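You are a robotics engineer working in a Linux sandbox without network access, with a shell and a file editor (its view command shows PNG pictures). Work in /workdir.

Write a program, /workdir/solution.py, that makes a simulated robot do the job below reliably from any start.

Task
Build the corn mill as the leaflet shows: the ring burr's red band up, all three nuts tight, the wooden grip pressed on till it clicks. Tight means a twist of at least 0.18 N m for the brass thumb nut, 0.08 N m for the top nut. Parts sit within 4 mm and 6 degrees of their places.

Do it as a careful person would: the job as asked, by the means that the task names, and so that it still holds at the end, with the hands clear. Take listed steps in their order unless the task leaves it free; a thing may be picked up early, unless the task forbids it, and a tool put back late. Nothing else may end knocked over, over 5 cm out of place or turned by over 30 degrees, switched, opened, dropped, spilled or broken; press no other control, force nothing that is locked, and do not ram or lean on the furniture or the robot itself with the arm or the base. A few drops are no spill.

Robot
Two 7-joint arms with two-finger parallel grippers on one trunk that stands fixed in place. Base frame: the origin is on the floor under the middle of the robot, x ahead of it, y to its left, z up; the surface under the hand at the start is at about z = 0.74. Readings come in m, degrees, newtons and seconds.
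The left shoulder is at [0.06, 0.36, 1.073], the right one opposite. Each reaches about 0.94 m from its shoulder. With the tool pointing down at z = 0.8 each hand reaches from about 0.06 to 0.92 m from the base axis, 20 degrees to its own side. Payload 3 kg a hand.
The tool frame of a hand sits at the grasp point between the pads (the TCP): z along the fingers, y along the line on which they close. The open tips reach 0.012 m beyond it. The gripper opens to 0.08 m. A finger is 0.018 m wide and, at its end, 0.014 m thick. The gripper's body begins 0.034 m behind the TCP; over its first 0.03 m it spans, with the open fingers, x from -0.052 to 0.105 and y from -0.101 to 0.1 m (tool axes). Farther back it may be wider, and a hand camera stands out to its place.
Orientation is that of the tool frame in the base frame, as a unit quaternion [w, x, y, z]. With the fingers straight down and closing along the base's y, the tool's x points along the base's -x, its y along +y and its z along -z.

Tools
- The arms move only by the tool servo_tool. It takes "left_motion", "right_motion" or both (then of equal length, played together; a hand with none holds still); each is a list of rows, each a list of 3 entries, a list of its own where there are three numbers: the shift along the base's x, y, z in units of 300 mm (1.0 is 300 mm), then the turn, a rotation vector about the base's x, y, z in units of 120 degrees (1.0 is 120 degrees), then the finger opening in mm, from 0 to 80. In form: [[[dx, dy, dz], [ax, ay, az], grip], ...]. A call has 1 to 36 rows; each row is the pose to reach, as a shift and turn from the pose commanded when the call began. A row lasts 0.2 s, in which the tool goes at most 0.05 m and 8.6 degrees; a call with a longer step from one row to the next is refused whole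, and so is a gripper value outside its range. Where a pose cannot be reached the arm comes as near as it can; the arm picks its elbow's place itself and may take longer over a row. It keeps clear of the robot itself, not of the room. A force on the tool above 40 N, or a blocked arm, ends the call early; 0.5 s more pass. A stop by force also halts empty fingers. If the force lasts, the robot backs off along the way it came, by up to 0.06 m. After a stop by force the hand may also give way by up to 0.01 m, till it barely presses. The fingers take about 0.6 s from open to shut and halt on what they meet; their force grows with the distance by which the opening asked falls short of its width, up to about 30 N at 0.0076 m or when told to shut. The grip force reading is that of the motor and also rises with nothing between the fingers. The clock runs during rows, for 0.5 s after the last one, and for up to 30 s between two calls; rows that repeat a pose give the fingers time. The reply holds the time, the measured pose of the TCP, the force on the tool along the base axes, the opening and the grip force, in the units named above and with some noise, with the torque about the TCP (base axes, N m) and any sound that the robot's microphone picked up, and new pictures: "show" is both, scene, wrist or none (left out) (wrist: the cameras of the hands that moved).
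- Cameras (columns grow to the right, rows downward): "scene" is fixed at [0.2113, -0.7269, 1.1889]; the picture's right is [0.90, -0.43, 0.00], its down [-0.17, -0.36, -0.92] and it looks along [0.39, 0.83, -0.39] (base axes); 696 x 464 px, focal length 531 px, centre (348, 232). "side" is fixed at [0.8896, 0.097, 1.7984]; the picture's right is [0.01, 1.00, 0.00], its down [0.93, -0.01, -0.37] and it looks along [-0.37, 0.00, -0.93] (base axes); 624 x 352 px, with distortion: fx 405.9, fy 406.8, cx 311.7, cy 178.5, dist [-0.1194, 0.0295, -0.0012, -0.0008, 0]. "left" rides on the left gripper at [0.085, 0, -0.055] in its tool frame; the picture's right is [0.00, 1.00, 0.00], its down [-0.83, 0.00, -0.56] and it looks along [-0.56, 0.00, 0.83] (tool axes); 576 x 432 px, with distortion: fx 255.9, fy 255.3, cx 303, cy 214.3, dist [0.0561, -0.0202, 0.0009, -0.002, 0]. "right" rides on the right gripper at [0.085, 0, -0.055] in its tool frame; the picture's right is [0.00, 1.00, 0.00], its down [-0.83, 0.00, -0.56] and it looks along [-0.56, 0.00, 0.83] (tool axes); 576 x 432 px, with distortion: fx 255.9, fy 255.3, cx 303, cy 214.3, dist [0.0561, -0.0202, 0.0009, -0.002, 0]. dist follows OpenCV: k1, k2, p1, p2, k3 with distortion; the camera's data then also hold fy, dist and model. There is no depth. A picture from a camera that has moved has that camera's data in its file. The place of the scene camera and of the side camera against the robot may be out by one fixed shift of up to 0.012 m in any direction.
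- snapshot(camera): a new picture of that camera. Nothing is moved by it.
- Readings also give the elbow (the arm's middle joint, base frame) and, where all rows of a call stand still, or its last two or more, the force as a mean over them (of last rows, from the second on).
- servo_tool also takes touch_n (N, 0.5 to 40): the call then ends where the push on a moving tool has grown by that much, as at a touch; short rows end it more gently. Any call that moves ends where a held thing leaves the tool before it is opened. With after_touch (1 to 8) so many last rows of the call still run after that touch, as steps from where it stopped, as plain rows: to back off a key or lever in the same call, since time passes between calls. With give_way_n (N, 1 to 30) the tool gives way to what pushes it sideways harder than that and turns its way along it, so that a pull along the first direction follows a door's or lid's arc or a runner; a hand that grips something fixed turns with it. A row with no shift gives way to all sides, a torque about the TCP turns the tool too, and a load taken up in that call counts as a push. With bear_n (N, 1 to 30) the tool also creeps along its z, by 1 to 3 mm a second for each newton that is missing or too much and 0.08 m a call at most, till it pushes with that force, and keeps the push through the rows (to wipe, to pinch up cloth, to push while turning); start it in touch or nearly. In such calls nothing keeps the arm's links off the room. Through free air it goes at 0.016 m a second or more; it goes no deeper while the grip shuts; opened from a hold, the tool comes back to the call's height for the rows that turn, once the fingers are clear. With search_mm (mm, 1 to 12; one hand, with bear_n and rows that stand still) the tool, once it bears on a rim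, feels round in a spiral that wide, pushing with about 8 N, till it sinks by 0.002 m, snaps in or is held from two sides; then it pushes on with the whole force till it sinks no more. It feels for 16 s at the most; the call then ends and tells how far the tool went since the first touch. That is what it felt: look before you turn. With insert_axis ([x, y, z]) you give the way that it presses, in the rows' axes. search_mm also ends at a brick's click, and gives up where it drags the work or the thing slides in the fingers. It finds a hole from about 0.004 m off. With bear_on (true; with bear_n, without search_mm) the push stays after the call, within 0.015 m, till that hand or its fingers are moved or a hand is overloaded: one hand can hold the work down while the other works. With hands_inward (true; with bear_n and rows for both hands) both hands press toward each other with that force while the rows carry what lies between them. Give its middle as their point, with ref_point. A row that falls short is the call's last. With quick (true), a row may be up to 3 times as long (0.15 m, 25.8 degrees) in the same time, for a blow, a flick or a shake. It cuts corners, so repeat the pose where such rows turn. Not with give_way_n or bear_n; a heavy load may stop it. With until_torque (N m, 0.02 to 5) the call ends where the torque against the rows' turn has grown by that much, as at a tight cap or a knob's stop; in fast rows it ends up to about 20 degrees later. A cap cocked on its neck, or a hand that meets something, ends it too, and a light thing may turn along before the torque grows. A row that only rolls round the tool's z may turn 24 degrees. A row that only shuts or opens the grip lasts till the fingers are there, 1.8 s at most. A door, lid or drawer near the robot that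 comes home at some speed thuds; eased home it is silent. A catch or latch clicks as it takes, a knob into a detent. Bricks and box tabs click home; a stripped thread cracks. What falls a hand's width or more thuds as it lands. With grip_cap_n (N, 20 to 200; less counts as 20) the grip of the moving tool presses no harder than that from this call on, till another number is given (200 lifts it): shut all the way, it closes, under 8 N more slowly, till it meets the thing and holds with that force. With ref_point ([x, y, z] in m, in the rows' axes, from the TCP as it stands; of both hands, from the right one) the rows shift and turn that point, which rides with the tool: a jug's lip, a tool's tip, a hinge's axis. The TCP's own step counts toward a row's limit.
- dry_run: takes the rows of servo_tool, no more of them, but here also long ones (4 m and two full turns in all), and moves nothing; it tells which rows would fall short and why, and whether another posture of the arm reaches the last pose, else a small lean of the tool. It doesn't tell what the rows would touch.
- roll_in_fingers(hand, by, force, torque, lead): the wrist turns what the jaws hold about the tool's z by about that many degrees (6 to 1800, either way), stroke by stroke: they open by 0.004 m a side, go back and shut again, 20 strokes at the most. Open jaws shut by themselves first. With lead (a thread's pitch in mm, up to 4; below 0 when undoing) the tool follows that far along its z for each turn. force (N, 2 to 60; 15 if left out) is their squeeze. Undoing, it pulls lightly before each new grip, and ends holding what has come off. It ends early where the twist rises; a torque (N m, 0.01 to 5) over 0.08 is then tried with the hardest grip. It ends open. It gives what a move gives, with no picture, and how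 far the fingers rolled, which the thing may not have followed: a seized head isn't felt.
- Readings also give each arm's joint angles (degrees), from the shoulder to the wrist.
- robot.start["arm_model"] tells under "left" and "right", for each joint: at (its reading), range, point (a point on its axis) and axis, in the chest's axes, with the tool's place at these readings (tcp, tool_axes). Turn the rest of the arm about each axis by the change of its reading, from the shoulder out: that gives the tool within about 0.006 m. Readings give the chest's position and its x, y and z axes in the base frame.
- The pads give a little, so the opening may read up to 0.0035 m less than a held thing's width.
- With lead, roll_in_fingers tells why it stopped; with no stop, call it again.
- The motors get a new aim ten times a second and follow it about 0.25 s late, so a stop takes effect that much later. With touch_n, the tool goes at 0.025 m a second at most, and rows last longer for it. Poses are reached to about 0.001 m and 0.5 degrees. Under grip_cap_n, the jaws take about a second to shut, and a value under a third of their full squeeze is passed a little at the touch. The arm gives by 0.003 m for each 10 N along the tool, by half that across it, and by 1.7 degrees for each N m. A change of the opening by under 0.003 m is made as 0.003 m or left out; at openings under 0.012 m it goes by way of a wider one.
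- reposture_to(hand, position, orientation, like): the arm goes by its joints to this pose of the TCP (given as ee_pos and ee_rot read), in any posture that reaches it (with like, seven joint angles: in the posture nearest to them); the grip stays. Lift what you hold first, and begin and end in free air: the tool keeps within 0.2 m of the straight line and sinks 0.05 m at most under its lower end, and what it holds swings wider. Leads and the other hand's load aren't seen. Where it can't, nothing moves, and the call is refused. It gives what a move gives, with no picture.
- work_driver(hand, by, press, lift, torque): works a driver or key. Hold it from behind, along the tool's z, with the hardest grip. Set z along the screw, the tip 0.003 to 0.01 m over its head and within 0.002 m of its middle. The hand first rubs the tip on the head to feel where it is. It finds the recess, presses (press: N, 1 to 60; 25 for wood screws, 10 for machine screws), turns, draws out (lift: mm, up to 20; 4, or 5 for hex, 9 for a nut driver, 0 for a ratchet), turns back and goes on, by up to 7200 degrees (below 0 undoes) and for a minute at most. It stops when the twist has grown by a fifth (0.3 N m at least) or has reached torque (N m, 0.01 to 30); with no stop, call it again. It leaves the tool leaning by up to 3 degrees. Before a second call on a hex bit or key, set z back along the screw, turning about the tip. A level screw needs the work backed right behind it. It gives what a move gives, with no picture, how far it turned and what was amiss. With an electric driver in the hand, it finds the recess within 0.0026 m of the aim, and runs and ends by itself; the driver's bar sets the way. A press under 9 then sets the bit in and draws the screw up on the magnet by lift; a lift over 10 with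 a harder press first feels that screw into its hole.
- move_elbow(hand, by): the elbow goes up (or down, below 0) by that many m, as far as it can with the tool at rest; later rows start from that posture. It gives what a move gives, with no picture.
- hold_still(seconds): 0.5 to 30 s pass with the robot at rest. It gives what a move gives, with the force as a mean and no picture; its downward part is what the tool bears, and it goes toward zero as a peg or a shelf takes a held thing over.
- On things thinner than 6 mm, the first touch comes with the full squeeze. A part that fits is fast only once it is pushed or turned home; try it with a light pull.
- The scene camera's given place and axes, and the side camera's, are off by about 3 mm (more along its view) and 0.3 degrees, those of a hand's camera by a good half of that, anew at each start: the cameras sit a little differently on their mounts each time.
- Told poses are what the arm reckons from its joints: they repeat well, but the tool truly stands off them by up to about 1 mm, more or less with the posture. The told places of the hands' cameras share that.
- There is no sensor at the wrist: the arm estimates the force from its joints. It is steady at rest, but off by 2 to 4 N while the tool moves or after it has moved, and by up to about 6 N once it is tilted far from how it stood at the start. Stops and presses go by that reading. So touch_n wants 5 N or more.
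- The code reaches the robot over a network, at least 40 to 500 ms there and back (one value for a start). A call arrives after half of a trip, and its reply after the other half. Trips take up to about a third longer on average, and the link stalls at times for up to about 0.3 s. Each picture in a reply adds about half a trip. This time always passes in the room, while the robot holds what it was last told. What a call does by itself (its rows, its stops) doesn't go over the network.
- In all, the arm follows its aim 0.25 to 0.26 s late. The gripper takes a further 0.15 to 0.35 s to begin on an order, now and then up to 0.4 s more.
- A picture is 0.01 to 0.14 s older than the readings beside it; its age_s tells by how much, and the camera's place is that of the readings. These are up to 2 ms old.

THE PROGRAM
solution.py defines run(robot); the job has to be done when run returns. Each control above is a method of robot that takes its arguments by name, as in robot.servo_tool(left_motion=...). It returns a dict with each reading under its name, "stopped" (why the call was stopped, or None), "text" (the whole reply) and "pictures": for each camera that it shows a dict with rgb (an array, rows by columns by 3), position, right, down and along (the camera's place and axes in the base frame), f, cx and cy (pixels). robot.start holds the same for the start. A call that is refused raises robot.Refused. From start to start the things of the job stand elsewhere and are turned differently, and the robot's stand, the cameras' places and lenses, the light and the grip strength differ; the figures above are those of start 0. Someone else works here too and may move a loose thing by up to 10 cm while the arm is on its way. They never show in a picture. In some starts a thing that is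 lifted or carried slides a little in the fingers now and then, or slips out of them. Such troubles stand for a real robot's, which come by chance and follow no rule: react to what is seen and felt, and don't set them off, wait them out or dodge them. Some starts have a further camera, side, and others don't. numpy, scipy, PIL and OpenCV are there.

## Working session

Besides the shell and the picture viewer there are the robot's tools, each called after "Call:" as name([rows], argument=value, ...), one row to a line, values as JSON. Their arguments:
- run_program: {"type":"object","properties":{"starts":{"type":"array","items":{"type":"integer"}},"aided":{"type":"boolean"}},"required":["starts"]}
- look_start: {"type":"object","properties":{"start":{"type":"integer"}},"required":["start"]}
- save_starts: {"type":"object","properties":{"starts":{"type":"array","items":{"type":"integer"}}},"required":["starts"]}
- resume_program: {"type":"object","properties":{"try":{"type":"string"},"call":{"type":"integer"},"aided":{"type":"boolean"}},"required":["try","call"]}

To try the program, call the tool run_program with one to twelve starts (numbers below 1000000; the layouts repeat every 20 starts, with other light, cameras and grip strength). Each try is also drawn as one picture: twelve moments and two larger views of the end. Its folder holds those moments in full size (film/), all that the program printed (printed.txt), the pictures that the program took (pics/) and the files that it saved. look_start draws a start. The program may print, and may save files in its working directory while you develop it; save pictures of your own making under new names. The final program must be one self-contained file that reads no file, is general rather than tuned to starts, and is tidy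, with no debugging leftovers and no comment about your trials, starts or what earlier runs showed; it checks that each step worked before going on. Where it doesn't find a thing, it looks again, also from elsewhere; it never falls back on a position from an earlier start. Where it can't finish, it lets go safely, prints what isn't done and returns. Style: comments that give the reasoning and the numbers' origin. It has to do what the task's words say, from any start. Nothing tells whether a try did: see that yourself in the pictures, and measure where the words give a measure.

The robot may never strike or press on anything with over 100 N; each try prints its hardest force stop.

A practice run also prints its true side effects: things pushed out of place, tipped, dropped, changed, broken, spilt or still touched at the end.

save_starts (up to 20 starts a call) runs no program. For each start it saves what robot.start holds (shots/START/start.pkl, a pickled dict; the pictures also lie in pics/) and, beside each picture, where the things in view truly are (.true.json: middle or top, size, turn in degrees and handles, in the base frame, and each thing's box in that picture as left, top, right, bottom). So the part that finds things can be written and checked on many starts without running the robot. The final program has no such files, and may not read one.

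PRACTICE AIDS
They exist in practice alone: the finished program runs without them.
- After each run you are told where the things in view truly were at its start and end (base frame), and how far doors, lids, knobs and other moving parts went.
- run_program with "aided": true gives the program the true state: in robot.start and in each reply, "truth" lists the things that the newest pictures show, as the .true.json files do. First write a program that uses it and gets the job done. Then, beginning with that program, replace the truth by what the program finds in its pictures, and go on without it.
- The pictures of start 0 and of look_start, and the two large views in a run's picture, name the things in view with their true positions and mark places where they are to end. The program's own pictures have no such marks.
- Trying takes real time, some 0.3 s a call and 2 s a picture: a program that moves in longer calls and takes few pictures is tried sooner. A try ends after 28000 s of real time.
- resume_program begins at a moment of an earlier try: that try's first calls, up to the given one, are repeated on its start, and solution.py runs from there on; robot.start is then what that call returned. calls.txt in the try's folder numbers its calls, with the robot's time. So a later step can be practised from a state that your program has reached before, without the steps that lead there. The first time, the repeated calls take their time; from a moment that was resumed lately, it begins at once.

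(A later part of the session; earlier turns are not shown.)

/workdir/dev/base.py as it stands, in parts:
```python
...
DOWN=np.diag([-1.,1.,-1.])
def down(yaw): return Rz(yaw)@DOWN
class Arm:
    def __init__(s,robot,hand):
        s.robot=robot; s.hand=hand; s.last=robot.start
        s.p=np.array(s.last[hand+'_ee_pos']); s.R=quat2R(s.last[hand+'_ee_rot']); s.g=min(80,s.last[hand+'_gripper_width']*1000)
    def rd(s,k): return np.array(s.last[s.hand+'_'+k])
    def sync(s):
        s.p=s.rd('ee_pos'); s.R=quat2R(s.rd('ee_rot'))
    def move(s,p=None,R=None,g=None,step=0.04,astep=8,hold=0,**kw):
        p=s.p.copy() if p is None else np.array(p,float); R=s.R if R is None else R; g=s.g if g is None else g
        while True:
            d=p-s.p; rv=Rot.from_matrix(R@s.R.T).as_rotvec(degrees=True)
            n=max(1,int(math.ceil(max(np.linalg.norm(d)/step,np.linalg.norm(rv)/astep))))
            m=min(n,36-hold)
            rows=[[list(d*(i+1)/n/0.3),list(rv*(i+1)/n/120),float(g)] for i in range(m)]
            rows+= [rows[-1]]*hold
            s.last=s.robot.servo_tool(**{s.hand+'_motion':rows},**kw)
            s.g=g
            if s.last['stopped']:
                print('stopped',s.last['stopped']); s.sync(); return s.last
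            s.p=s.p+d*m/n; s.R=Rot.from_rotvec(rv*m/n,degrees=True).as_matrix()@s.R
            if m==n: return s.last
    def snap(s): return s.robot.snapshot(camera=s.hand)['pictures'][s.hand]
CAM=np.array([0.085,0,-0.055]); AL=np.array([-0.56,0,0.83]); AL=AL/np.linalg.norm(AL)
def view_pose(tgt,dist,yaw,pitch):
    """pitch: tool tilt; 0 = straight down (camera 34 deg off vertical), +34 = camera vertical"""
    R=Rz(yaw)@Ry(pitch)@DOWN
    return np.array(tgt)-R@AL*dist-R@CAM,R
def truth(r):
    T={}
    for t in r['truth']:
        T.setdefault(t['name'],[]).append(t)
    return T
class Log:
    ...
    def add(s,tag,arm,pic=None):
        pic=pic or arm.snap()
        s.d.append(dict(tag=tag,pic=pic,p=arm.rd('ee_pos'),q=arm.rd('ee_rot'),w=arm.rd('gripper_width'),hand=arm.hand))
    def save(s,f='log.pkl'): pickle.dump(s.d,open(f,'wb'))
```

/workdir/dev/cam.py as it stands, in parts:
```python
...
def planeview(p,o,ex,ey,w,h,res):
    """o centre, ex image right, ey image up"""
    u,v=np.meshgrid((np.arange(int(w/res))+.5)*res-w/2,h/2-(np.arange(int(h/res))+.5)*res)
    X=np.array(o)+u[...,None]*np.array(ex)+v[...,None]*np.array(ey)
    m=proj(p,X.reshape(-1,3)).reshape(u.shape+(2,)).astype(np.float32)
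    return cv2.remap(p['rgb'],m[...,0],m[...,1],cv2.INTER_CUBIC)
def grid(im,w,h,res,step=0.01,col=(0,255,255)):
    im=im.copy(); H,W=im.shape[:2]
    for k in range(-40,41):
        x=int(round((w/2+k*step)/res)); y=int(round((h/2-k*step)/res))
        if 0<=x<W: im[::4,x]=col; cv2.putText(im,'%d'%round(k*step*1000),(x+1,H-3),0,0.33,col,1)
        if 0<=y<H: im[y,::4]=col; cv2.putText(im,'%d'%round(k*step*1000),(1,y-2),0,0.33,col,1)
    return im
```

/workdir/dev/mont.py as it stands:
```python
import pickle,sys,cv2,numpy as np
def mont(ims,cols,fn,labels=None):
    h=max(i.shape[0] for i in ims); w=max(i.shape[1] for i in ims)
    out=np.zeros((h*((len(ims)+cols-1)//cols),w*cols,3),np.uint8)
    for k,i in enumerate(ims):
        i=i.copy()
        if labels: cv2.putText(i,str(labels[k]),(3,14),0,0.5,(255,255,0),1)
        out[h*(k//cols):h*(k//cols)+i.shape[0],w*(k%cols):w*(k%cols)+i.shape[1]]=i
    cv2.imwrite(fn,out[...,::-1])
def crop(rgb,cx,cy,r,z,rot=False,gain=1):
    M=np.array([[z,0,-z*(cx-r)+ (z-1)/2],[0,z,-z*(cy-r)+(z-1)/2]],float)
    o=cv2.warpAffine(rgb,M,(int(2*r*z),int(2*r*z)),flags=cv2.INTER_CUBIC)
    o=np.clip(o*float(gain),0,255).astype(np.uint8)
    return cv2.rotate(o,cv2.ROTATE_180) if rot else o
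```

View /workdir/v/b.png

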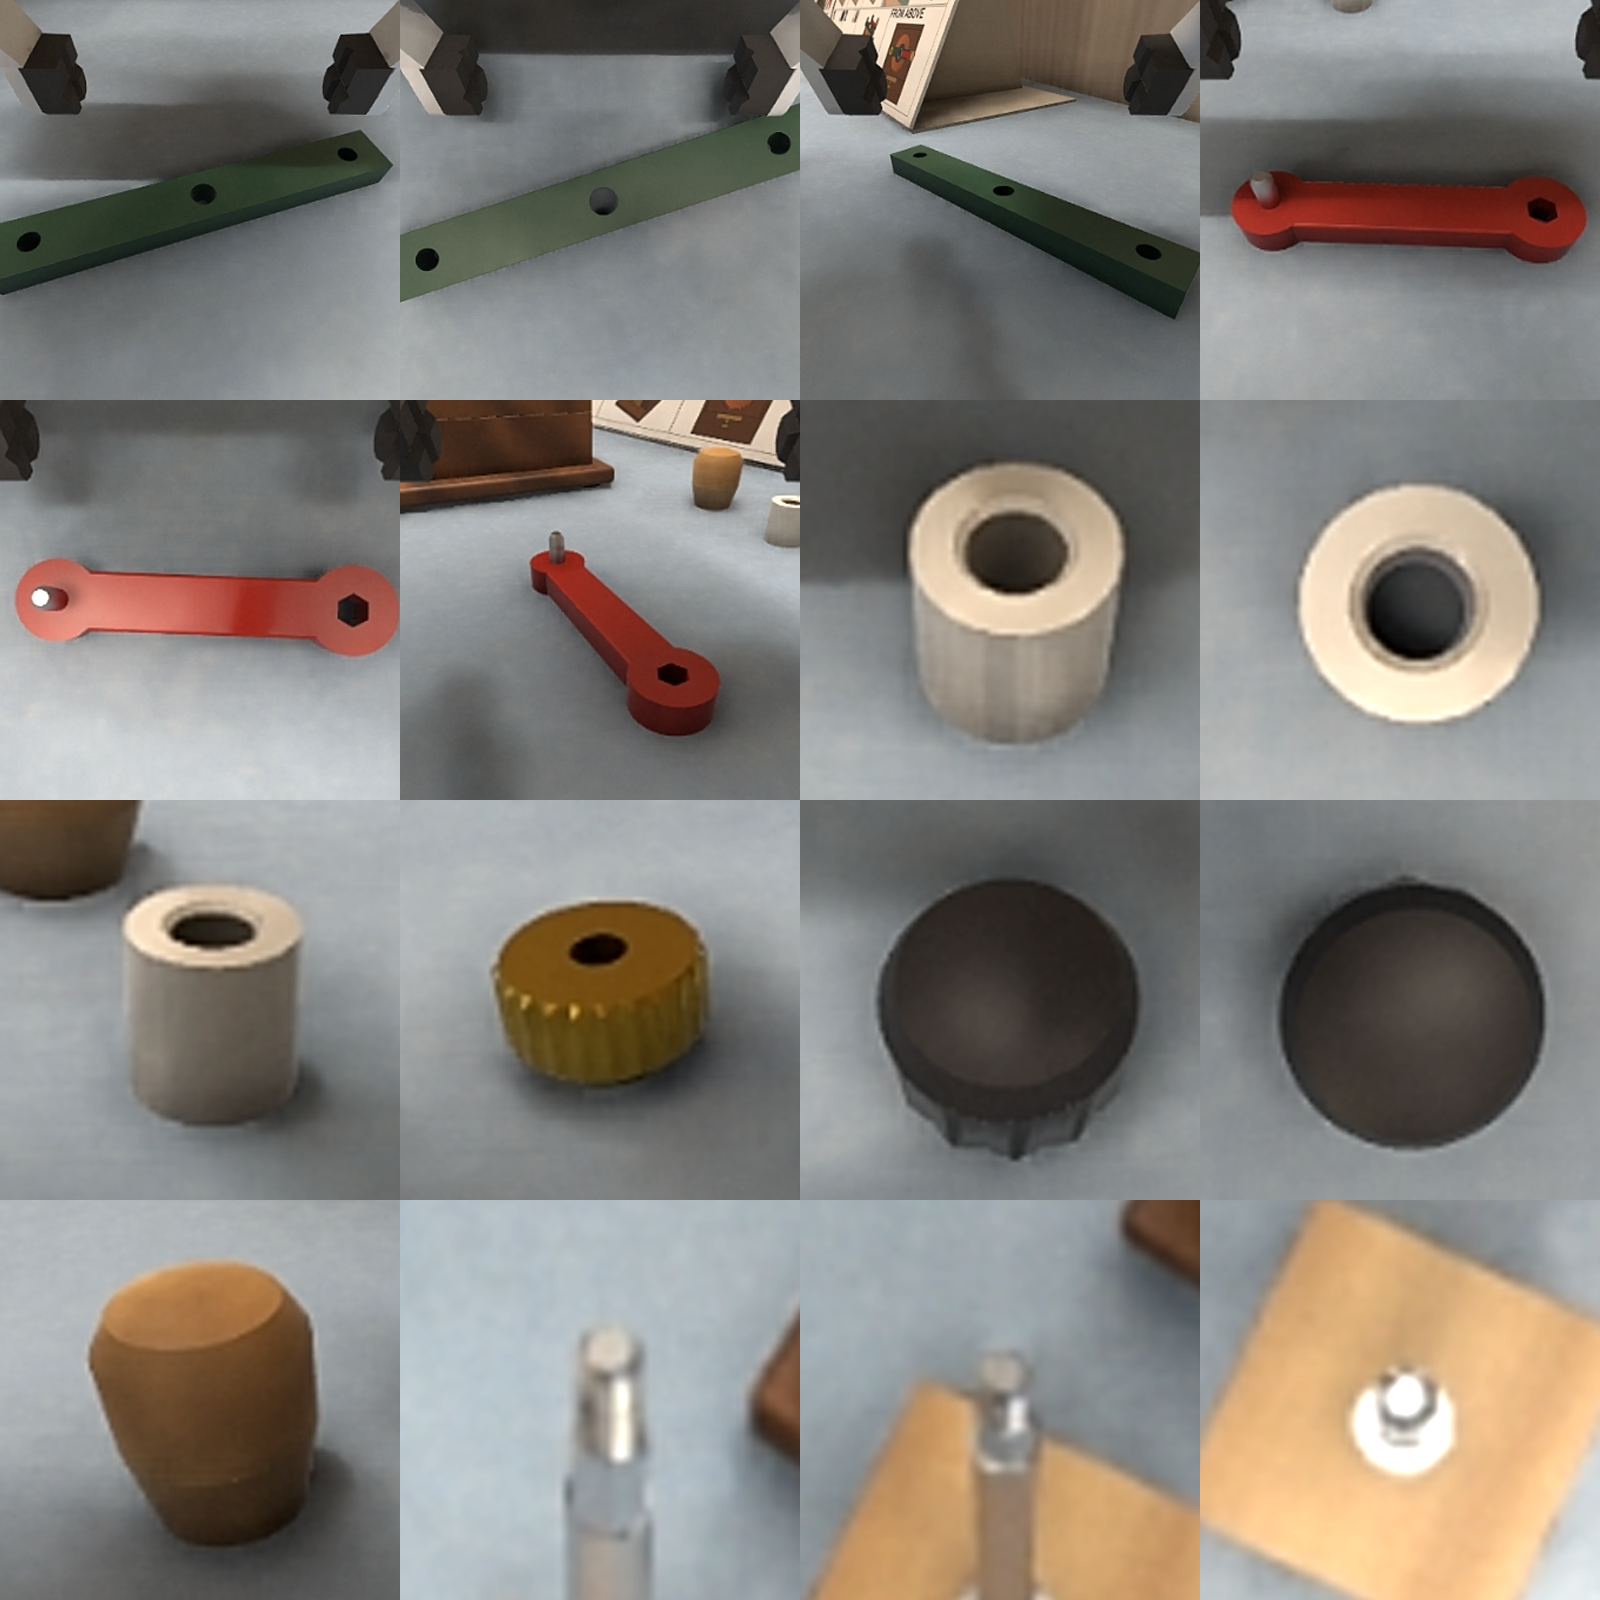

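```bash
cd /workdir; python3 - <<'EOF'
s=open('dev/base.py').read()
s=s.replace("""            s.p=s.p+d*m/n; s.R=Rot.from_rotvec(rv*m/n,degrees=True).as_matrix()@s.R
""","""            s.p=s.p+d*m/n; s.R=Rot.from_rotvec(rv*m/n,degrees=True).as_matrix()@s.R
            if 'short' in s.last['text'] or np.linalg.norm(s.p-s.rd('ee_pos'))>0.004:
                note('SHORT',s.p,s.last['text']); s.sync(); return s.last
""").replace("print('stopped',s.last['stopped'])","note('stopped',s.last['text'])")
s=s.replace("class Arm:","""NOTE=open('notes.txt','w')
def note(*a): print(*a,file=NOTE,flush=True)
class Arm:""")
open('dev/base.py','w').write(s)
EOF
cat dev/base.py > solution.py; cat >> solution.py <<'EOF'
def run(robot):
    T=truth(robot.start); log=Log()
    L=Arm(robot,'left'); Rr=Arm(robot,'right')
    r=robot.dry_run(left_motion=[[[0,0,0],[0,0,0.5],80],[[-1.2,0.3,0],[0,0,1.4],80],[[1.5,0,-0.5],[0,0,1.4],80],[[0,-1.5,0],[0,0,0],80]]); note(r)
    r=robot.dry_run(left_motion=[[[0,0,0],[0,0,0.5],80]]); note(r)
    # hand pictures
    Rr.move([0.45,-0.15,1.0],down(0))
    for k,(yaw,g) in enumerate([(0,80),(0,20),(90,20),(-90,80)]):
        Rr.move(R=down(yaw),g=g,hold=4)
        if k==0:
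            p,R=view_pose([0.45,-0.15,1.05],0.32,-90,-50); L.move([0.45,0.25,1.1],down(-90)); L.move(p,R)
        log.add('hand %d %d'%(yaw,g),L); log.d[-1]['other']=(Rr.rd('ee_pos'),Rr.rd('ee_rot'))
        log.add('own',Rr)
    Rr.move([0.4,-0.45,1.1],DOWN)
    L.move([0.5,0.3,1.05],DOWN)
    def look(A,tag,tgt,dist,yaw,pitch,up=0.97):
        p,R=view_pose(tgt,dist,yaw,pitch)
        if up:
            A.move([A.p[0],A.p[1],max(up,A.p[2])]); A.move([p[0],p[1],max(up,p[2])],R)
        A.move(p,R); log.add(tag,A)
    c=lambda n,i=0: np.array(T[n][i]['centre'])
    for n in ['cone burr','ring burr','copper hopper','meal drawer']:
        d=0.15 if n in('meal drawer','copper hopper') else 0.125
        look(L,n,c(n),d,0,0)
        look(L,n,c(n),d-0.01,0,32,0)
        look(L,n,c(n),d+0.02,-70 if n=='meal drawer' else 0,-30)
    s=c('spindle')
    look(L,'spindle',s,0.16,-60,-35)
    look(L,'spindle',[s[0],s[1],0.87],0.11,-60,-45,0)
    look(L,'spindle',[s[0],s[1],0.88],0.10,-60,0,0)
    look(L,'spindle',[s[0],s[1],0.88],0.08,-60,33,0)
    log.save()
EOF
```

```text
(no output)
```

Call:
run_program(starts=[7], aided=true)

```text
start 7: the program ran to its end; ended at 108 s after 69 calls; force stops 0; side effects: none; picture: runs/004_start7/film.png
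truly, at the start (base frame, m): mill body middle [0.494, 0.071, 0.82], turned 1.0 degrees; meal drawer middle [0.566, 0.345, 0.758], turned 90.0 degrees; spindle middle [0.461, 0.219, 0.818], turned -96.0 degrees; cone burr middle [0.632, 0.254, 0.754], turned -106.0 degrees; ring burr middle [0.683, 0.414, 0.754], turned 103.0 degrees; copper hopper middle [0.389, 0.402, 0.765], turned 144.0 degrees; bridge middle [0.632, -0.154, 0.746], turned -50.0 degrees; spacer middle [0.473, -0.385, 0.75], turned -130.0 degrees; crank middle [0.508, -0.249, 0.751], turned -97.0 degrees; brass thumb nut middle [0.331, -0.049, 0.747], turned -38.0 degrees; brass thumb nut middle [0.635, 0.068, 0.747], turned 164.0 degrees; top nut middle [0.499, -0.163, 0.75], turned -41.0 degrees; wooden grip middle [0.443, -0.057, 0.756], turned -1.0 degrees; peg block middle [0.461, 0.219, 0.75], turned -96.0 degrees; mill leaflet middle [0.873, 0.085, 0.873], turned -91.0 degrees
truly, at the end (base frame, m): mill body middle [0.494, 0.071, 0.82], turned 1.0 degrees; meal drawer middle [0.566, 0.345, 0.758], turned 90.0 degrees; spindle middle [0.461, 0.219, 0.818], turned -96.0 degrees; cone burr middle [0.632, 0.254, 0.754], turned -106.0 degrees; ring burr middle [0.683, 0.414, 0.754], turned 103.0 degrees; copper hopper middle [0.389, 0.402, 0.765], turned 144.0 degrees; bridge middle [0.632, -0.154, 0.746], turned -50.0 degrees; spacer middle [0.473, -0.385, 0.75], turned -130.0 degrees; crank middle [0.508, -0.249, 0.751], turned -97.0 degrees; brass thumb nut middle [0.331, -0.049, 0.747], turned -38.0 degrees; brass thumb nut middle [0.635, 0.068, 0.747], turned 164.0 degrees; top nut middle [0.499, -0.163, 0.75], turned -41.0 degrees; wooden grip middle [0.443, -0.057, 0.756],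 turned -1.0 degrees; peg block middle [0.461, 0.219, 0.75], turned -96.0 degrees; mill leaflet middle [0.873, 0.085, 0.873], turned -91.0 degrees
```

```bash
cd /workdir; ls runs; grep -v -E "^(right_|chest|left_[tcg])" runs/004*/notes.txt | cut -c1-1200 | head -60
```

```text
002_start16
003_start4
004_start7
{'stopped': None, 'text': 'left hand would fall short: row 2, 3, 4 (row 2: joint 2, 4 at its end (1 is at the shoulder); short by 0.054 m and 15.0 degrees; no clear posture reaches the last pose from here)', 'left hand would fall short': 'row 2, 3, 4 (row 2: joint 2, 4 at its end (1 is at the shoulder); short by 0.054 m and 15.0 degrees; no clear posture reaches the last pose from here)', 'truth': [{'name': 'mill body', 'centre': [0.494, 0.071, 0.82], 'size': [0.176, 0.185, 0.161], 'yaw': 1.0, 'tilt': 0, 'foot_top_z': [0.74, 0.901]}, {'name': 'meal drawer', 'centre': [0.566, 0.345, 0.758], 'size': [0.072, 0.13, 0.036], 'yaw': 90.0, 'tilt': 0, 'foot_top_z': [0.74, 0.776]}, {'name': 'spindle', 'centre': [0.461, 0.219, 0.818], 'size': [0.016, 0.016, 0.143], 'yaw': -96.0, 'tilt': 0, 'foot_top_z': [0.746, 0.889]}, {'name': 'cone burr', 'centre': [0.632, 0.254, 0.754], 'size': [0.037, 0.037, 0.029], 'yaw': -106.0, 'tilt': 0, 'foot_top_z': [0.74, 0.769]}, {'name': 'ring burr', 'centre': [0.683, 0.414, 0.754], 'size': [0.054, 0.054, 0.028], 'yaw': 103.0, 'tilt': 0, 'foot_top_z': [0.74, 0.768]}, {'name': 'copper hopper', 'centre': [0.389, 0.402, 0.765], 'size': [0.098, 0.098, 0.051], 'yaw':
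{'stopped': None, 'text': 'every row is in reach', 'every row is in reach': '', 'truth': [{'name': 'mill body', 'centre': [0.494, 0.071, 0.82], 'size': [0.176, 0.185, 0.161], 'yaw': 1.0, 'tilt': 0, 'foot_top_z': [0.74, 0.901]}, {'name': 'meal drawer', 'centre': [0.566, 0.345, 0.758], 'size': [0.072, 0.13, 0.036], 'yaw': 90.0, 'tilt': 0, 'foot_top_z': [0.74, 0.776]}, {'name': 'spindle', 'centre': [0.461, 0.219, 0.818], 'size': [0.016, 0.016, 0.143], 'yaw': -96.0, 'tilt': 0, 'foot_top_z': [0.746, 0.889]}, {'name': 'cone burr', 'centre': [0.632, 0.254, 0.754], 'size': [0.037, 0.037, 0.029], 'yaw': -106.0, 'tilt': 0, 'foot_top_z': [0.74, 0.769]}, {'name': 'ring burr', 'centre': [0.683, 0.414, 0.754], 'size': [0.054, 0.054, 0.028], 'yaw': 103.0, 'tilt': 0, 'foot_top_z': [0.74, 0.768]}, {'name': 'copper hopper', 'centre': [0.389, 0.402, 0.765], 'size': [0.098, 0.098, 0.051], 'yaw': 144.0, 'tilt': 0, 'foot_top_z': [0.74, 0.791]}, {'name': 'bridge', 'centre': [0.632, -0.154, 0.746], 'size': [0.156, 0.022, 0.012], 'yaw': -50.0, 'tilt': 0, 'foot_top_z': [0.74, 0.752]}, {'name': 'spacer', 'centre': [0.473, -0.385, 0.75], 'size': [0.019, 0.019, 0.02], 'yaw': -130.0, 'tilt': 0, 'foot_top_z': [0
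SHORT [0.33730743 0.402      0.97      ] t: 78.0
left_ee_pos: [0.3584, 0.4016, 0.9702]
left_ee_rot: [0.139, 0.002, 0.99, 0.0]
left_joint angles: [-60.4, -82.0, 63.6, 173.7, 76.5, 75.9, -57.2]
left_elbow: [-0.028, 0.0559, 1.153]
left hand out of reach, approached as far as the arm can: row 7 (row 7: joint 4 at its end (1 is at the shoulder); short by 0.009 m and 6.0 degrees)
left joints allow a turn about the tool's z of: [150.0, -170.0]
SHORT [0.33730743 0.402      0.83437172] t: 79.3
left_ee_pos: [0.3582, 0.4021, 0.9651]
left_ee_rot: [0.143, 0.002, 0.99, -0.002]
left_joint angles: [-67.4, -98.7, 70.1, 173.7, 85.6, 92.8, -59.8]
left_elbow: [0.0102, 0.0381, 1.053]
left hand out of reach, approached as far as the arm can: row 1 (row 1: joint 2, 4 at its end (1 is at the shoulder); short by 0.029 m and 3.0 degrees)
left joints allow a turn about the tool's z of: [150.0, -170.0]
```

```bash
cd /workdir; python3 -c "
import sys; sys.path.insert(0,'dev')
from mont import *
from cam import *
from scipy.spatial.transform import Rotation as Rot
d=pickle.load(open('runs/004_start7/log.pkl','rb'))
print([(i,e['tag']) for i,e in enumerate(d)])
ims=[]
for i in (0,2,4,6):
    e=d[i]; p=e['other'][0]; print(e['pic']['position'],p)
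    im=planeview(e['pic'],p+[0,0,0.1],[-1,0,0],[0,0,1],0.28,0.26,0.0004)
    ims.append(grid(np.clip(im*1.3,0,255).astype(np.uint8),0.28,0.26,0.0004,0.02))
mont(ims,2,'v/a.png')
"
```

```text
[(0, 'hand 0 80'), (1, 'own'), (2, 'hand 0 20'), (3, 'own'), (4, 'hand 90 20'), (5, 'own'), (6, 'hand -90 80'), (7, 'own'), (8, 'cone burr'), (9, 'cone burr'), (10, 'cone burr'), (11, 'ring burr'), (12, 'ring burr'), (13, 'ring burr'), (14, 'copper hopper'), (15, 'copper hopper'), (16, 'copper hopper'), (17, 'meal drawer'), (18, 'meal drawer'), (19, 'meal drawer'), (20, 'spindle'), (21, 'spindle'), (22, 'spindle'), (23, 'spindle')]
[0.4495 0.1675 1.0827] [ 0.4503 -0.1499  1.0002]
[0.4494 0.1676 1.0828] [ 0.4504 -0.1499  1.0003]
[0.4494 0.1676 1.0828] [ 0.4502 -0.1497  1.0002]
[0.4494 0.1676 1.0828] [ 0.4504 -0.1503  1.0002]
```

View /workdir/v/a.png

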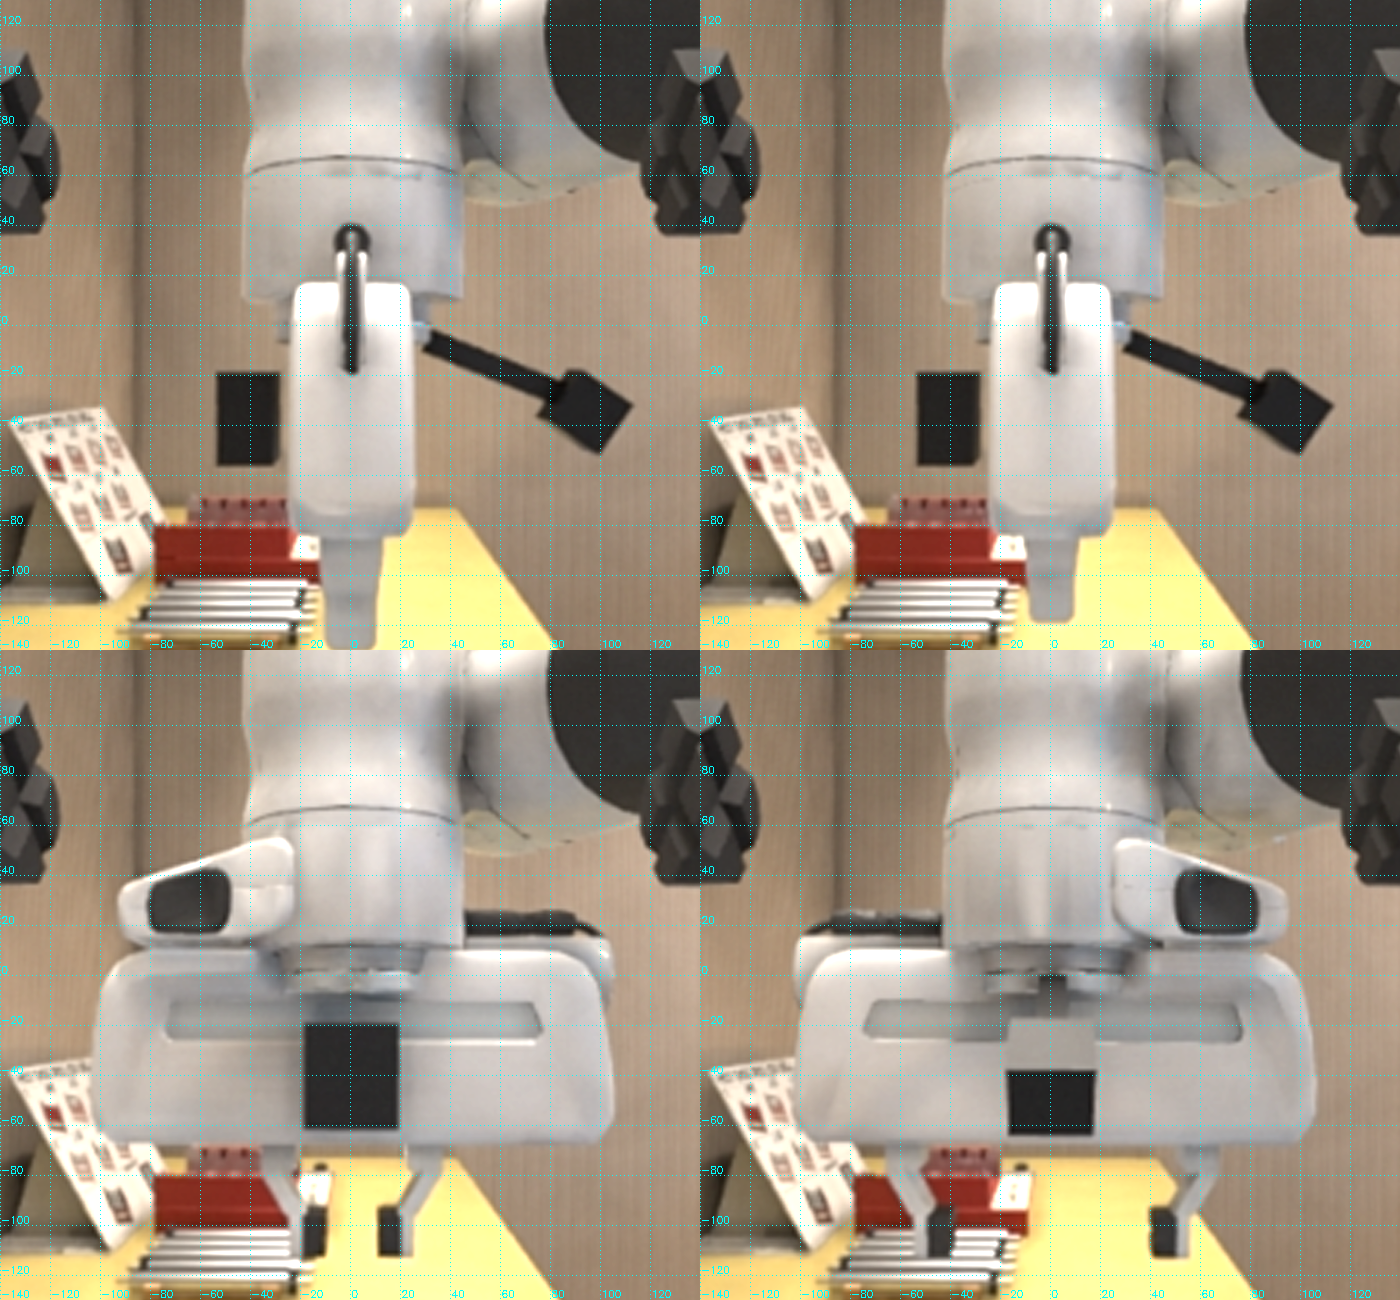

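```bash
cd /workdir; cat > dev/t1.py <<'EOF'
import sys; sys.path.insert(0,'dev')
from mont import *
from cam import *
d=pickle.load(open('runs/004_start7/log.pkl','rb'))
def side(e,c,w,h,res,g=1.3,st=0.01):
    v=np.array(c)-e['pic']['position']; v[2]=0; v/=np.linalg.norm(v); ex=np.cross(v,[0,0,1])
    im=planeview(e['pic'],c,ex,[0,0,1],w,h,res)
    return grid(np.clip(im*g,0,255).astype(np.uint8),w,h,res,st)
def top(e,c,yaw,w,h,res,g=1.3,st=0.01):
    a=np.radians(yaw); im=planeview(e['pic'],c,[np.cos(a),np.sin(a),0],[-np.sin(a),np.cos(a),0],w,h,res)
    return grid(np.clip(im*g,0,255).astype(np.uint8),w,h,res,st)
if __name__=='__main__':
  ims=[side(d[10],[0.632,0.254,0.75],0.06,0.06,0.00012,st=0.005),top(d[9],[0.632,0.254,0.769],-106,0.06,0.06,0.00012,1.1,st=0.005),
     side(d[13],[0.683,0.414,0.75],0.07,0.07,0.00014,st=0.005),top(d[12],[0.683,0.414,0.768],0,0.07,0.07,0.00014,1.1,st=0.005),
     side(d[16],[0.389,0.402,0.77],0.12,0.12,0.00024),top(d[15],[0.389,0.402,0.791],0,0.12,0.12,0.00024,1.1),
     side(d[20],[0.461,0.219,0.82],0.17,0.17,0.00034),side(d[21],[0.461,0.219,0.87],0.05,0.05,0.0001,st=0.005),top(d[23],[0.461,0.219,0.88],-96,0.05,0.05,0.0001,1,st=0.005)]
  mont(ims,3,'v/a.png')
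EOF
python3 dev/t1.py
```

```text
(no output)
```

View /workdir/v/a.png

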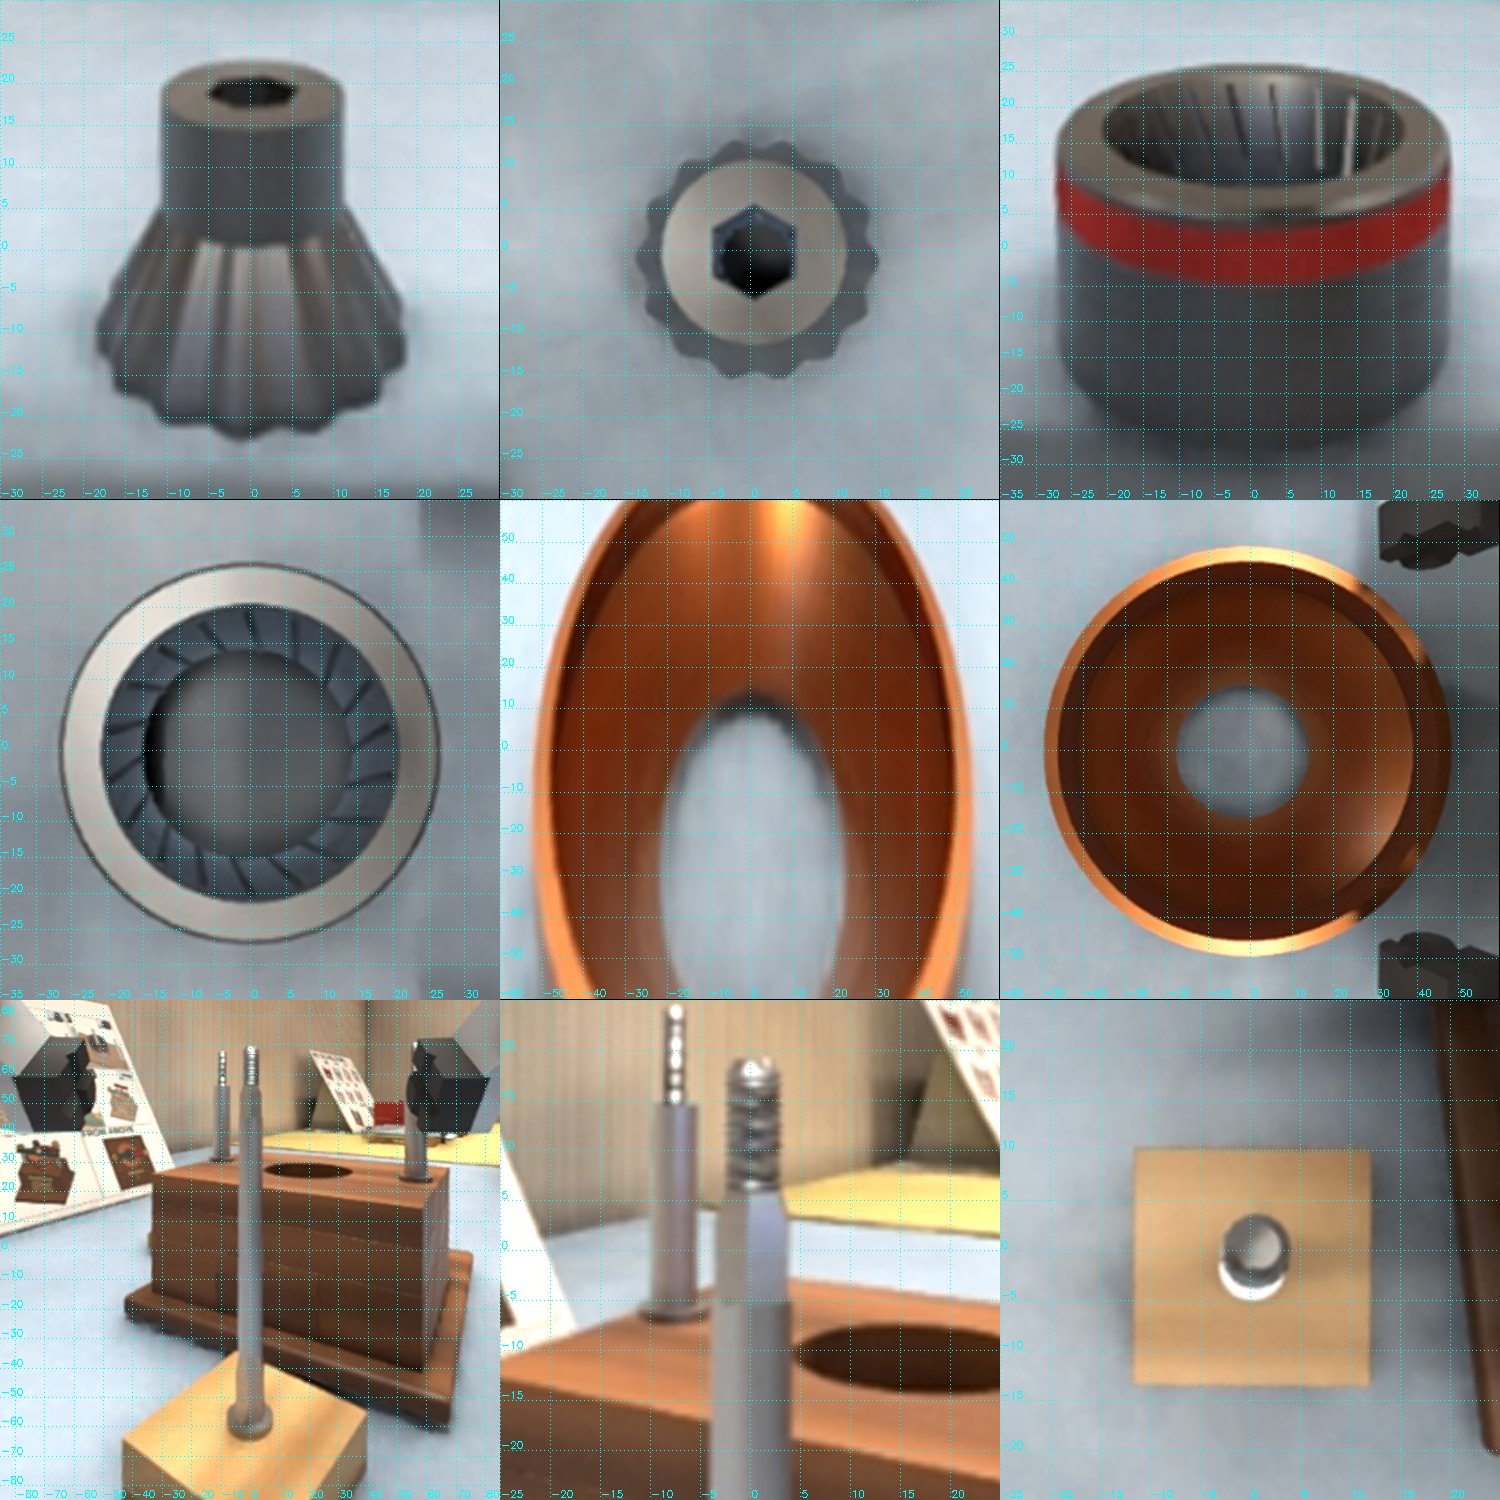

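```bash
cd /workdir; cat > dev/t2.py <<'EOF'
import sys; sys.path.insert(0,'dev')
from t1 import *
d4=pickle.load(open('runs/003_start4/log.pkl','rb'))
def tri(obs):
    A=np.zeros((3,3)); b=np.zeros(3)
    for p,uv in obs:
        r=ray(p,uv)[0]; r/=np.linalg.norm(r); M=np.eye(3)-np.outer(r,r); A+=M; b+=M@p['position']
    return np.linalg.solve(A,b)
if __name__=='__main__':
  # from montage v/a earlier: crop(303,214,190,1.5,rot)
  def px(x,y): return [303+190-(x+0.5)/1.5,214+190-(y+0.5)/1.5]
  P=[e['pic'] for e in d4]
  a=np.radians(-95); Rb=np.array([[np.cos(a),np.sin(a),0],[-np.sin(a),np.cos(a),0],[0,0,1]])
  def show(n,o): X=tri([(P[i],px(x,y)) for i,x,y in o]); print(n,np.round(1000*Rb@(X-[0.458,0.06,0.74]),1))
  show('top FL',[(0,115,378),(1,706-570,377),(3,126,810-570),(4,943-570,772-570)])
  show('top FR',[(0,451,405),(1,996-570,401),(3,443,815-570)])
  show('top BL',[(0,175,202),(1,728-570,162),(4,715-570,979-570)])
  show('top BR',[(0,420,213),(1,1008-570,183),(4,776-570,763-570)])
  show('bush',[(0,287,304),(1,857-570,282),(4,848-570,874-570)])
  show('postR',[(0,467,178),(1,1054-570,274),(3,422,623-570),(4,860-570,670-570)])
  show('postL',[(1,668-570,243),(3,164,623-570),(4,828-570,888-570)])
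EOF
python3 dev/t2.py
```

```text
top FL [-44.6 -39.9 131.8]
top FR [ 75.2 -35.   86.6]
top BL [-76.1  79.2  84.3]
top BR [75.  80.6 84.8]
bush [-0.7 22.  65.6]
postR [ 63.6  21.7 161.6]
postL [-64.1  21.5 162.2]
```

```bash
cd /workdir; cat > dev/t3.py <<'EOF'
import sys; sys.path.insert(0,'dev')
from t2 import *
a=np.radians(-95); ex=np.array([np.cos(a),np.sin(a),0]); ey=np.array([-np.sin(a),np.cos(a),0]); ez=np.array([0,0,1.])
o=np.array([0.458,0.06,0.74])+ey*0.0222
def pv(e,c,u,v,w,h,res,g=1.3,st=0.01): return grid(np.clip(planeview(e['pic'],c,u,v,w,h,res)*g,0,255).astype(np.uint8),w,h,res,st)
ims=[pv(d4[2],o+ez*0.085,ex,ey,0.18,0.135,0.00024),
 pv(d4[3],o-ey*0.058+ez*0.05,ex,ez,0.18,0.135,0.00024,1.6),
 pv(d4[3],o+ez*0.13,ex,ez,0.18,0.135,0.00024),
 pv(d4[0],o+ez*0.012-ey*0.07,ex,ey,0.2,0.15,0.0002667),
 pv(d[18],np.array([0.566,0.345,0.74+0.028]),np.array([1,0,0]),np.array([0,1,0]),0.16,0.12,0.0002133),
 pv(d[19],np.array([0.566,0.345+0.027,0.74]),np.array([-1,0,0])*-1,ez,0.16,0.12,0.0002133),
]
mont(ims,2,'v/a.png')
EOF
python3 dev/t3.py
```

```text
(no output)
```

View /workdir/v/a.png

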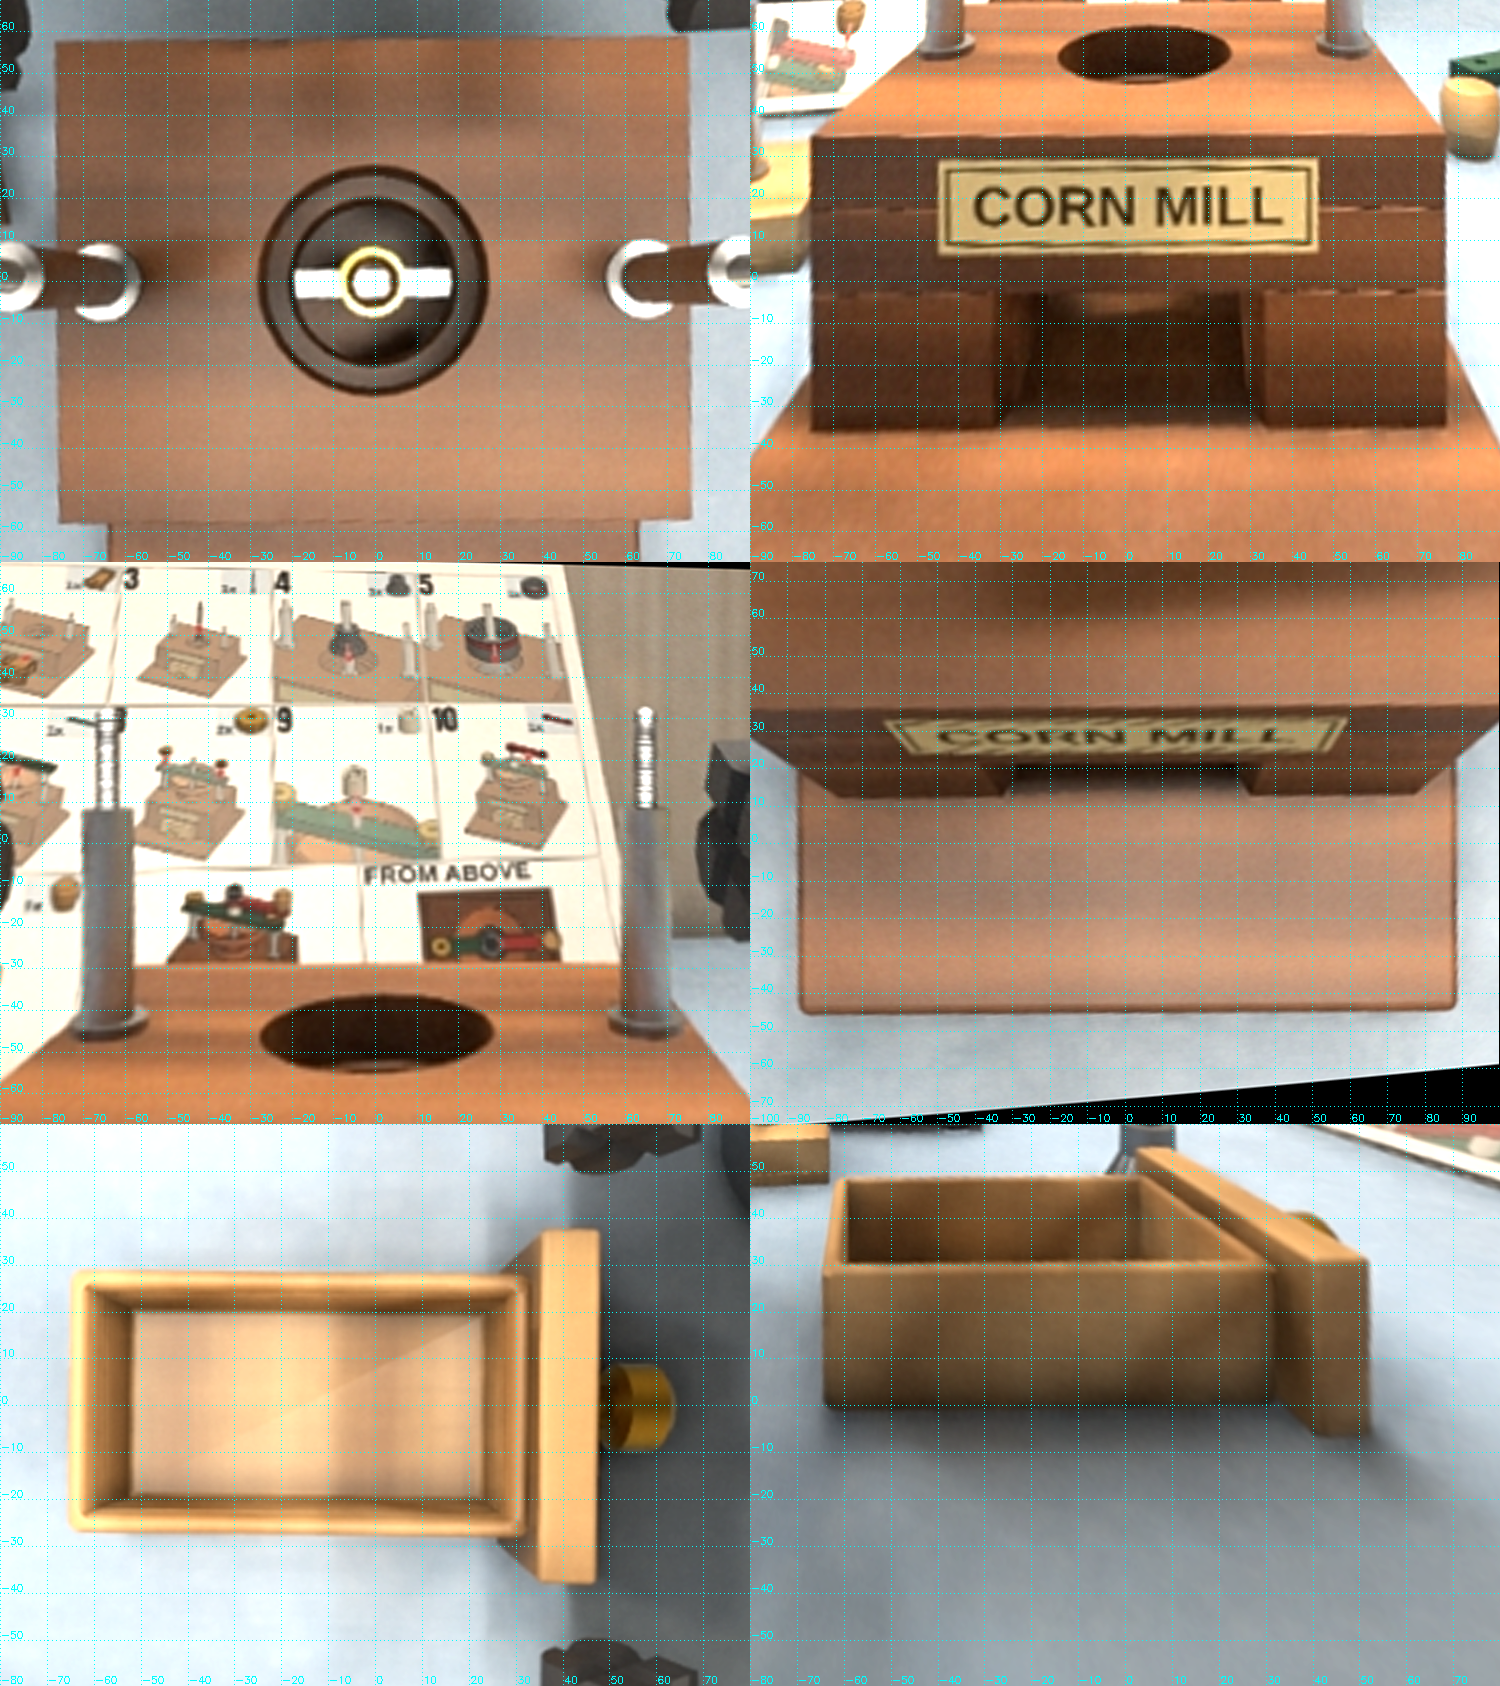

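```bash
cd /workdir; cat > dev/t4.py <<'EOF'
import sys; sys.path.insert(0,'dev')
from mont import *
from cam import *
from scipy.spatial.transform import Rotation as Rot
ims=[]
for s in range(20):
    d=pickle.load(open('shots/%d/start.pkl'%s,'rb'))
    for h in('left','right'):
        p=d['pictures'][h]; q=d[h+'_ee_rot']; R=Rot.from_quat(q[1:]+q[:1]).as_matrix()
        o=R.T@(p['position']-d[h+'_ee_pos']); 
        if s<8: print(s,h,np.round(o*1000,1),np.round(R.T@p['along'],4),np.round(R.T@p['right'],4),p['f'],p['fy'],p['cx'],p['cy'],p['dist'],d[h+'_gripper_width'])
        if s<6: ims+= [crop(p['rgb'],175,320,45,3,gain=2),crop(p['rgb'],430,320,45,3,gain=2)]
mont(ims,4,'v/a.png')
EOF
python3 dev/t4.py
```

```text
0 left [ 86.1  -1.2 -54.3] [-5.617e-01  4.000e-04  8.273e-01] [2.e-03 1.e+00 8.e-04] 255.9 255.3 303.0 214.3 [ 0.0561 -0.0202  0.0009 -0.002   0.    ] 0.0801
0 right [ 85.2   0.  -54.9] [-5.620e-01  5.000e-04  8.272e-01] [1.7e-03 1.0e+00 6.0e-04] 255.9 255.3 303.0 214.3 [ 0.0561 -0.0202  0.0009 -0.002   0.    ] 0.0801
1 left [ 86.2   1.  -54.4] [-0.5642  0.0012  0.8258] [-1.0e-04  1.0e+00 -1.4e-03] 255.9 255.3 303.0 214.3 [ 0.0561 -0.0202  0.0009 -0.002   0.    ] 0.08
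1 right [ 85.    0.1 -55.1] [-0.5628  0.0016  0.8266] [ 0.      1.     -0.0019] 255.9 255.3 303.0 214.3 [ 0.0561 -0.0202  0.0009 -0.002   0.    ] 0.08
2 left [ 85.2  -1.5 -54.1] [-0.5623 -0.0013  0.8269] [-4.0e-04  1.0e+00  1.3e-03] 255.9 255.3 303.0 214.3 [ 0.0561 -0.0202  0.0009 -0.002   0.    ] 0.0801
2 right [ 85.2  -0.2 -55.1] [-5.625e-01 -1.000e-04  8.268e-01] [1.1e-03 1.0e+00 8.0e-04] 255.9 255.3 303.0 214.3 [ 0.0561 -0.0202  0.0009 -0.002   0.    ] 0.0801
3 left [ 83.8  -0.8 -54.1] [-0.5625 -0.001   0.8268] [-3.0e-04  1.0e+00  1.1e-03] 255.9 255.3 303.0 214.3 [ 0.0561 -0.0202  0.0009 -0.002   0.    ] 0.08
3 right [ 84.9  -0.1 -55. ] [-0.5615 -0.002   0.8275] [-0.0012  1.      0.0015] 255.9 255.3 303.0 214.3 [ 0.0561 -0.0202  0.0009 -0.002   0.    ] 0.08
4 left [ 86.5   0.4 -54.5] [-0.563  -0.0018  0.8265] [-0.001   1.      0.0015] 255.9 255.3 303.0 214.3 [ 0.0561 -0.0202  0.0009 -0.002   0.    ] 0.08
4 right [ 85.1   0.1 -54.9] [-0.5628 -0.0015  0.8265] [-1.3e-03  1.0e+00  9.0e-04] 255.9 255.3 303.0 214.3 [ 0.0561 -0.0202  0.0009 -0.002   0.    ] 0.08
5 left [ 84.4  -1.2 -54.6] [-5.611e-01 -4.000e-04  8.278e-01] [-1.1e-03  1.0e+00 -2.0e-04] 255.9 255.3 303.0 214.3 [ 0.0561 -0.0202  0.0009 -0.002   0.    ] 0.0801
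5 right [ 84.9   0.  -55.2] [-5.615e-01  4.000e-04  8.275e-01] [ 5.e-04  1.e+00 -2.e-04] 255.9 255.3 303.0 214.3 [ 0.0561 -0.0202  0.0009 -0.002   0.    ] 0.0801
6 left [ 85.9   0.9 -54.6] [-5.624e-01 -1.000e-04  8.269e-01] [-7.e-04  1.e+00 -3.e-04] 255.9 255.3 303.0 214.3 [ 0.0561 -0.0202  0.0009 -0.002   0.    ] 0.08
6 right [ 84.9   0.1 -55. ] [-5.617e-01 -1.000e-04  8.274e-01] [2.e-04 1.e+00 2.e-04] 255.9 255.3 303.0 214.3 [ 0.0561 -0.0202  0.0009 -0.002   0.    ] 0.08
7 left [ 85.7  -0.9 -54.5] [-5.636e-01 -5.000e-04  8.260e-01] [-3.e-04  1.e+00  4.e-04] 255.9 255.3 303.0 214.3 [ 0.0561 -0.0202  0.0009 -0.002   0.    ] 0.0799
7 right [ 85.   -0.1 -54.9] [-0.5627  0.      0.8267] [1.e-04 1.e+00 0.e+00] 255.9 255.3 303.0 214.3 [ 0.0561 -0.0202  0.0009 -0.002   0.    ] 0.0799
```

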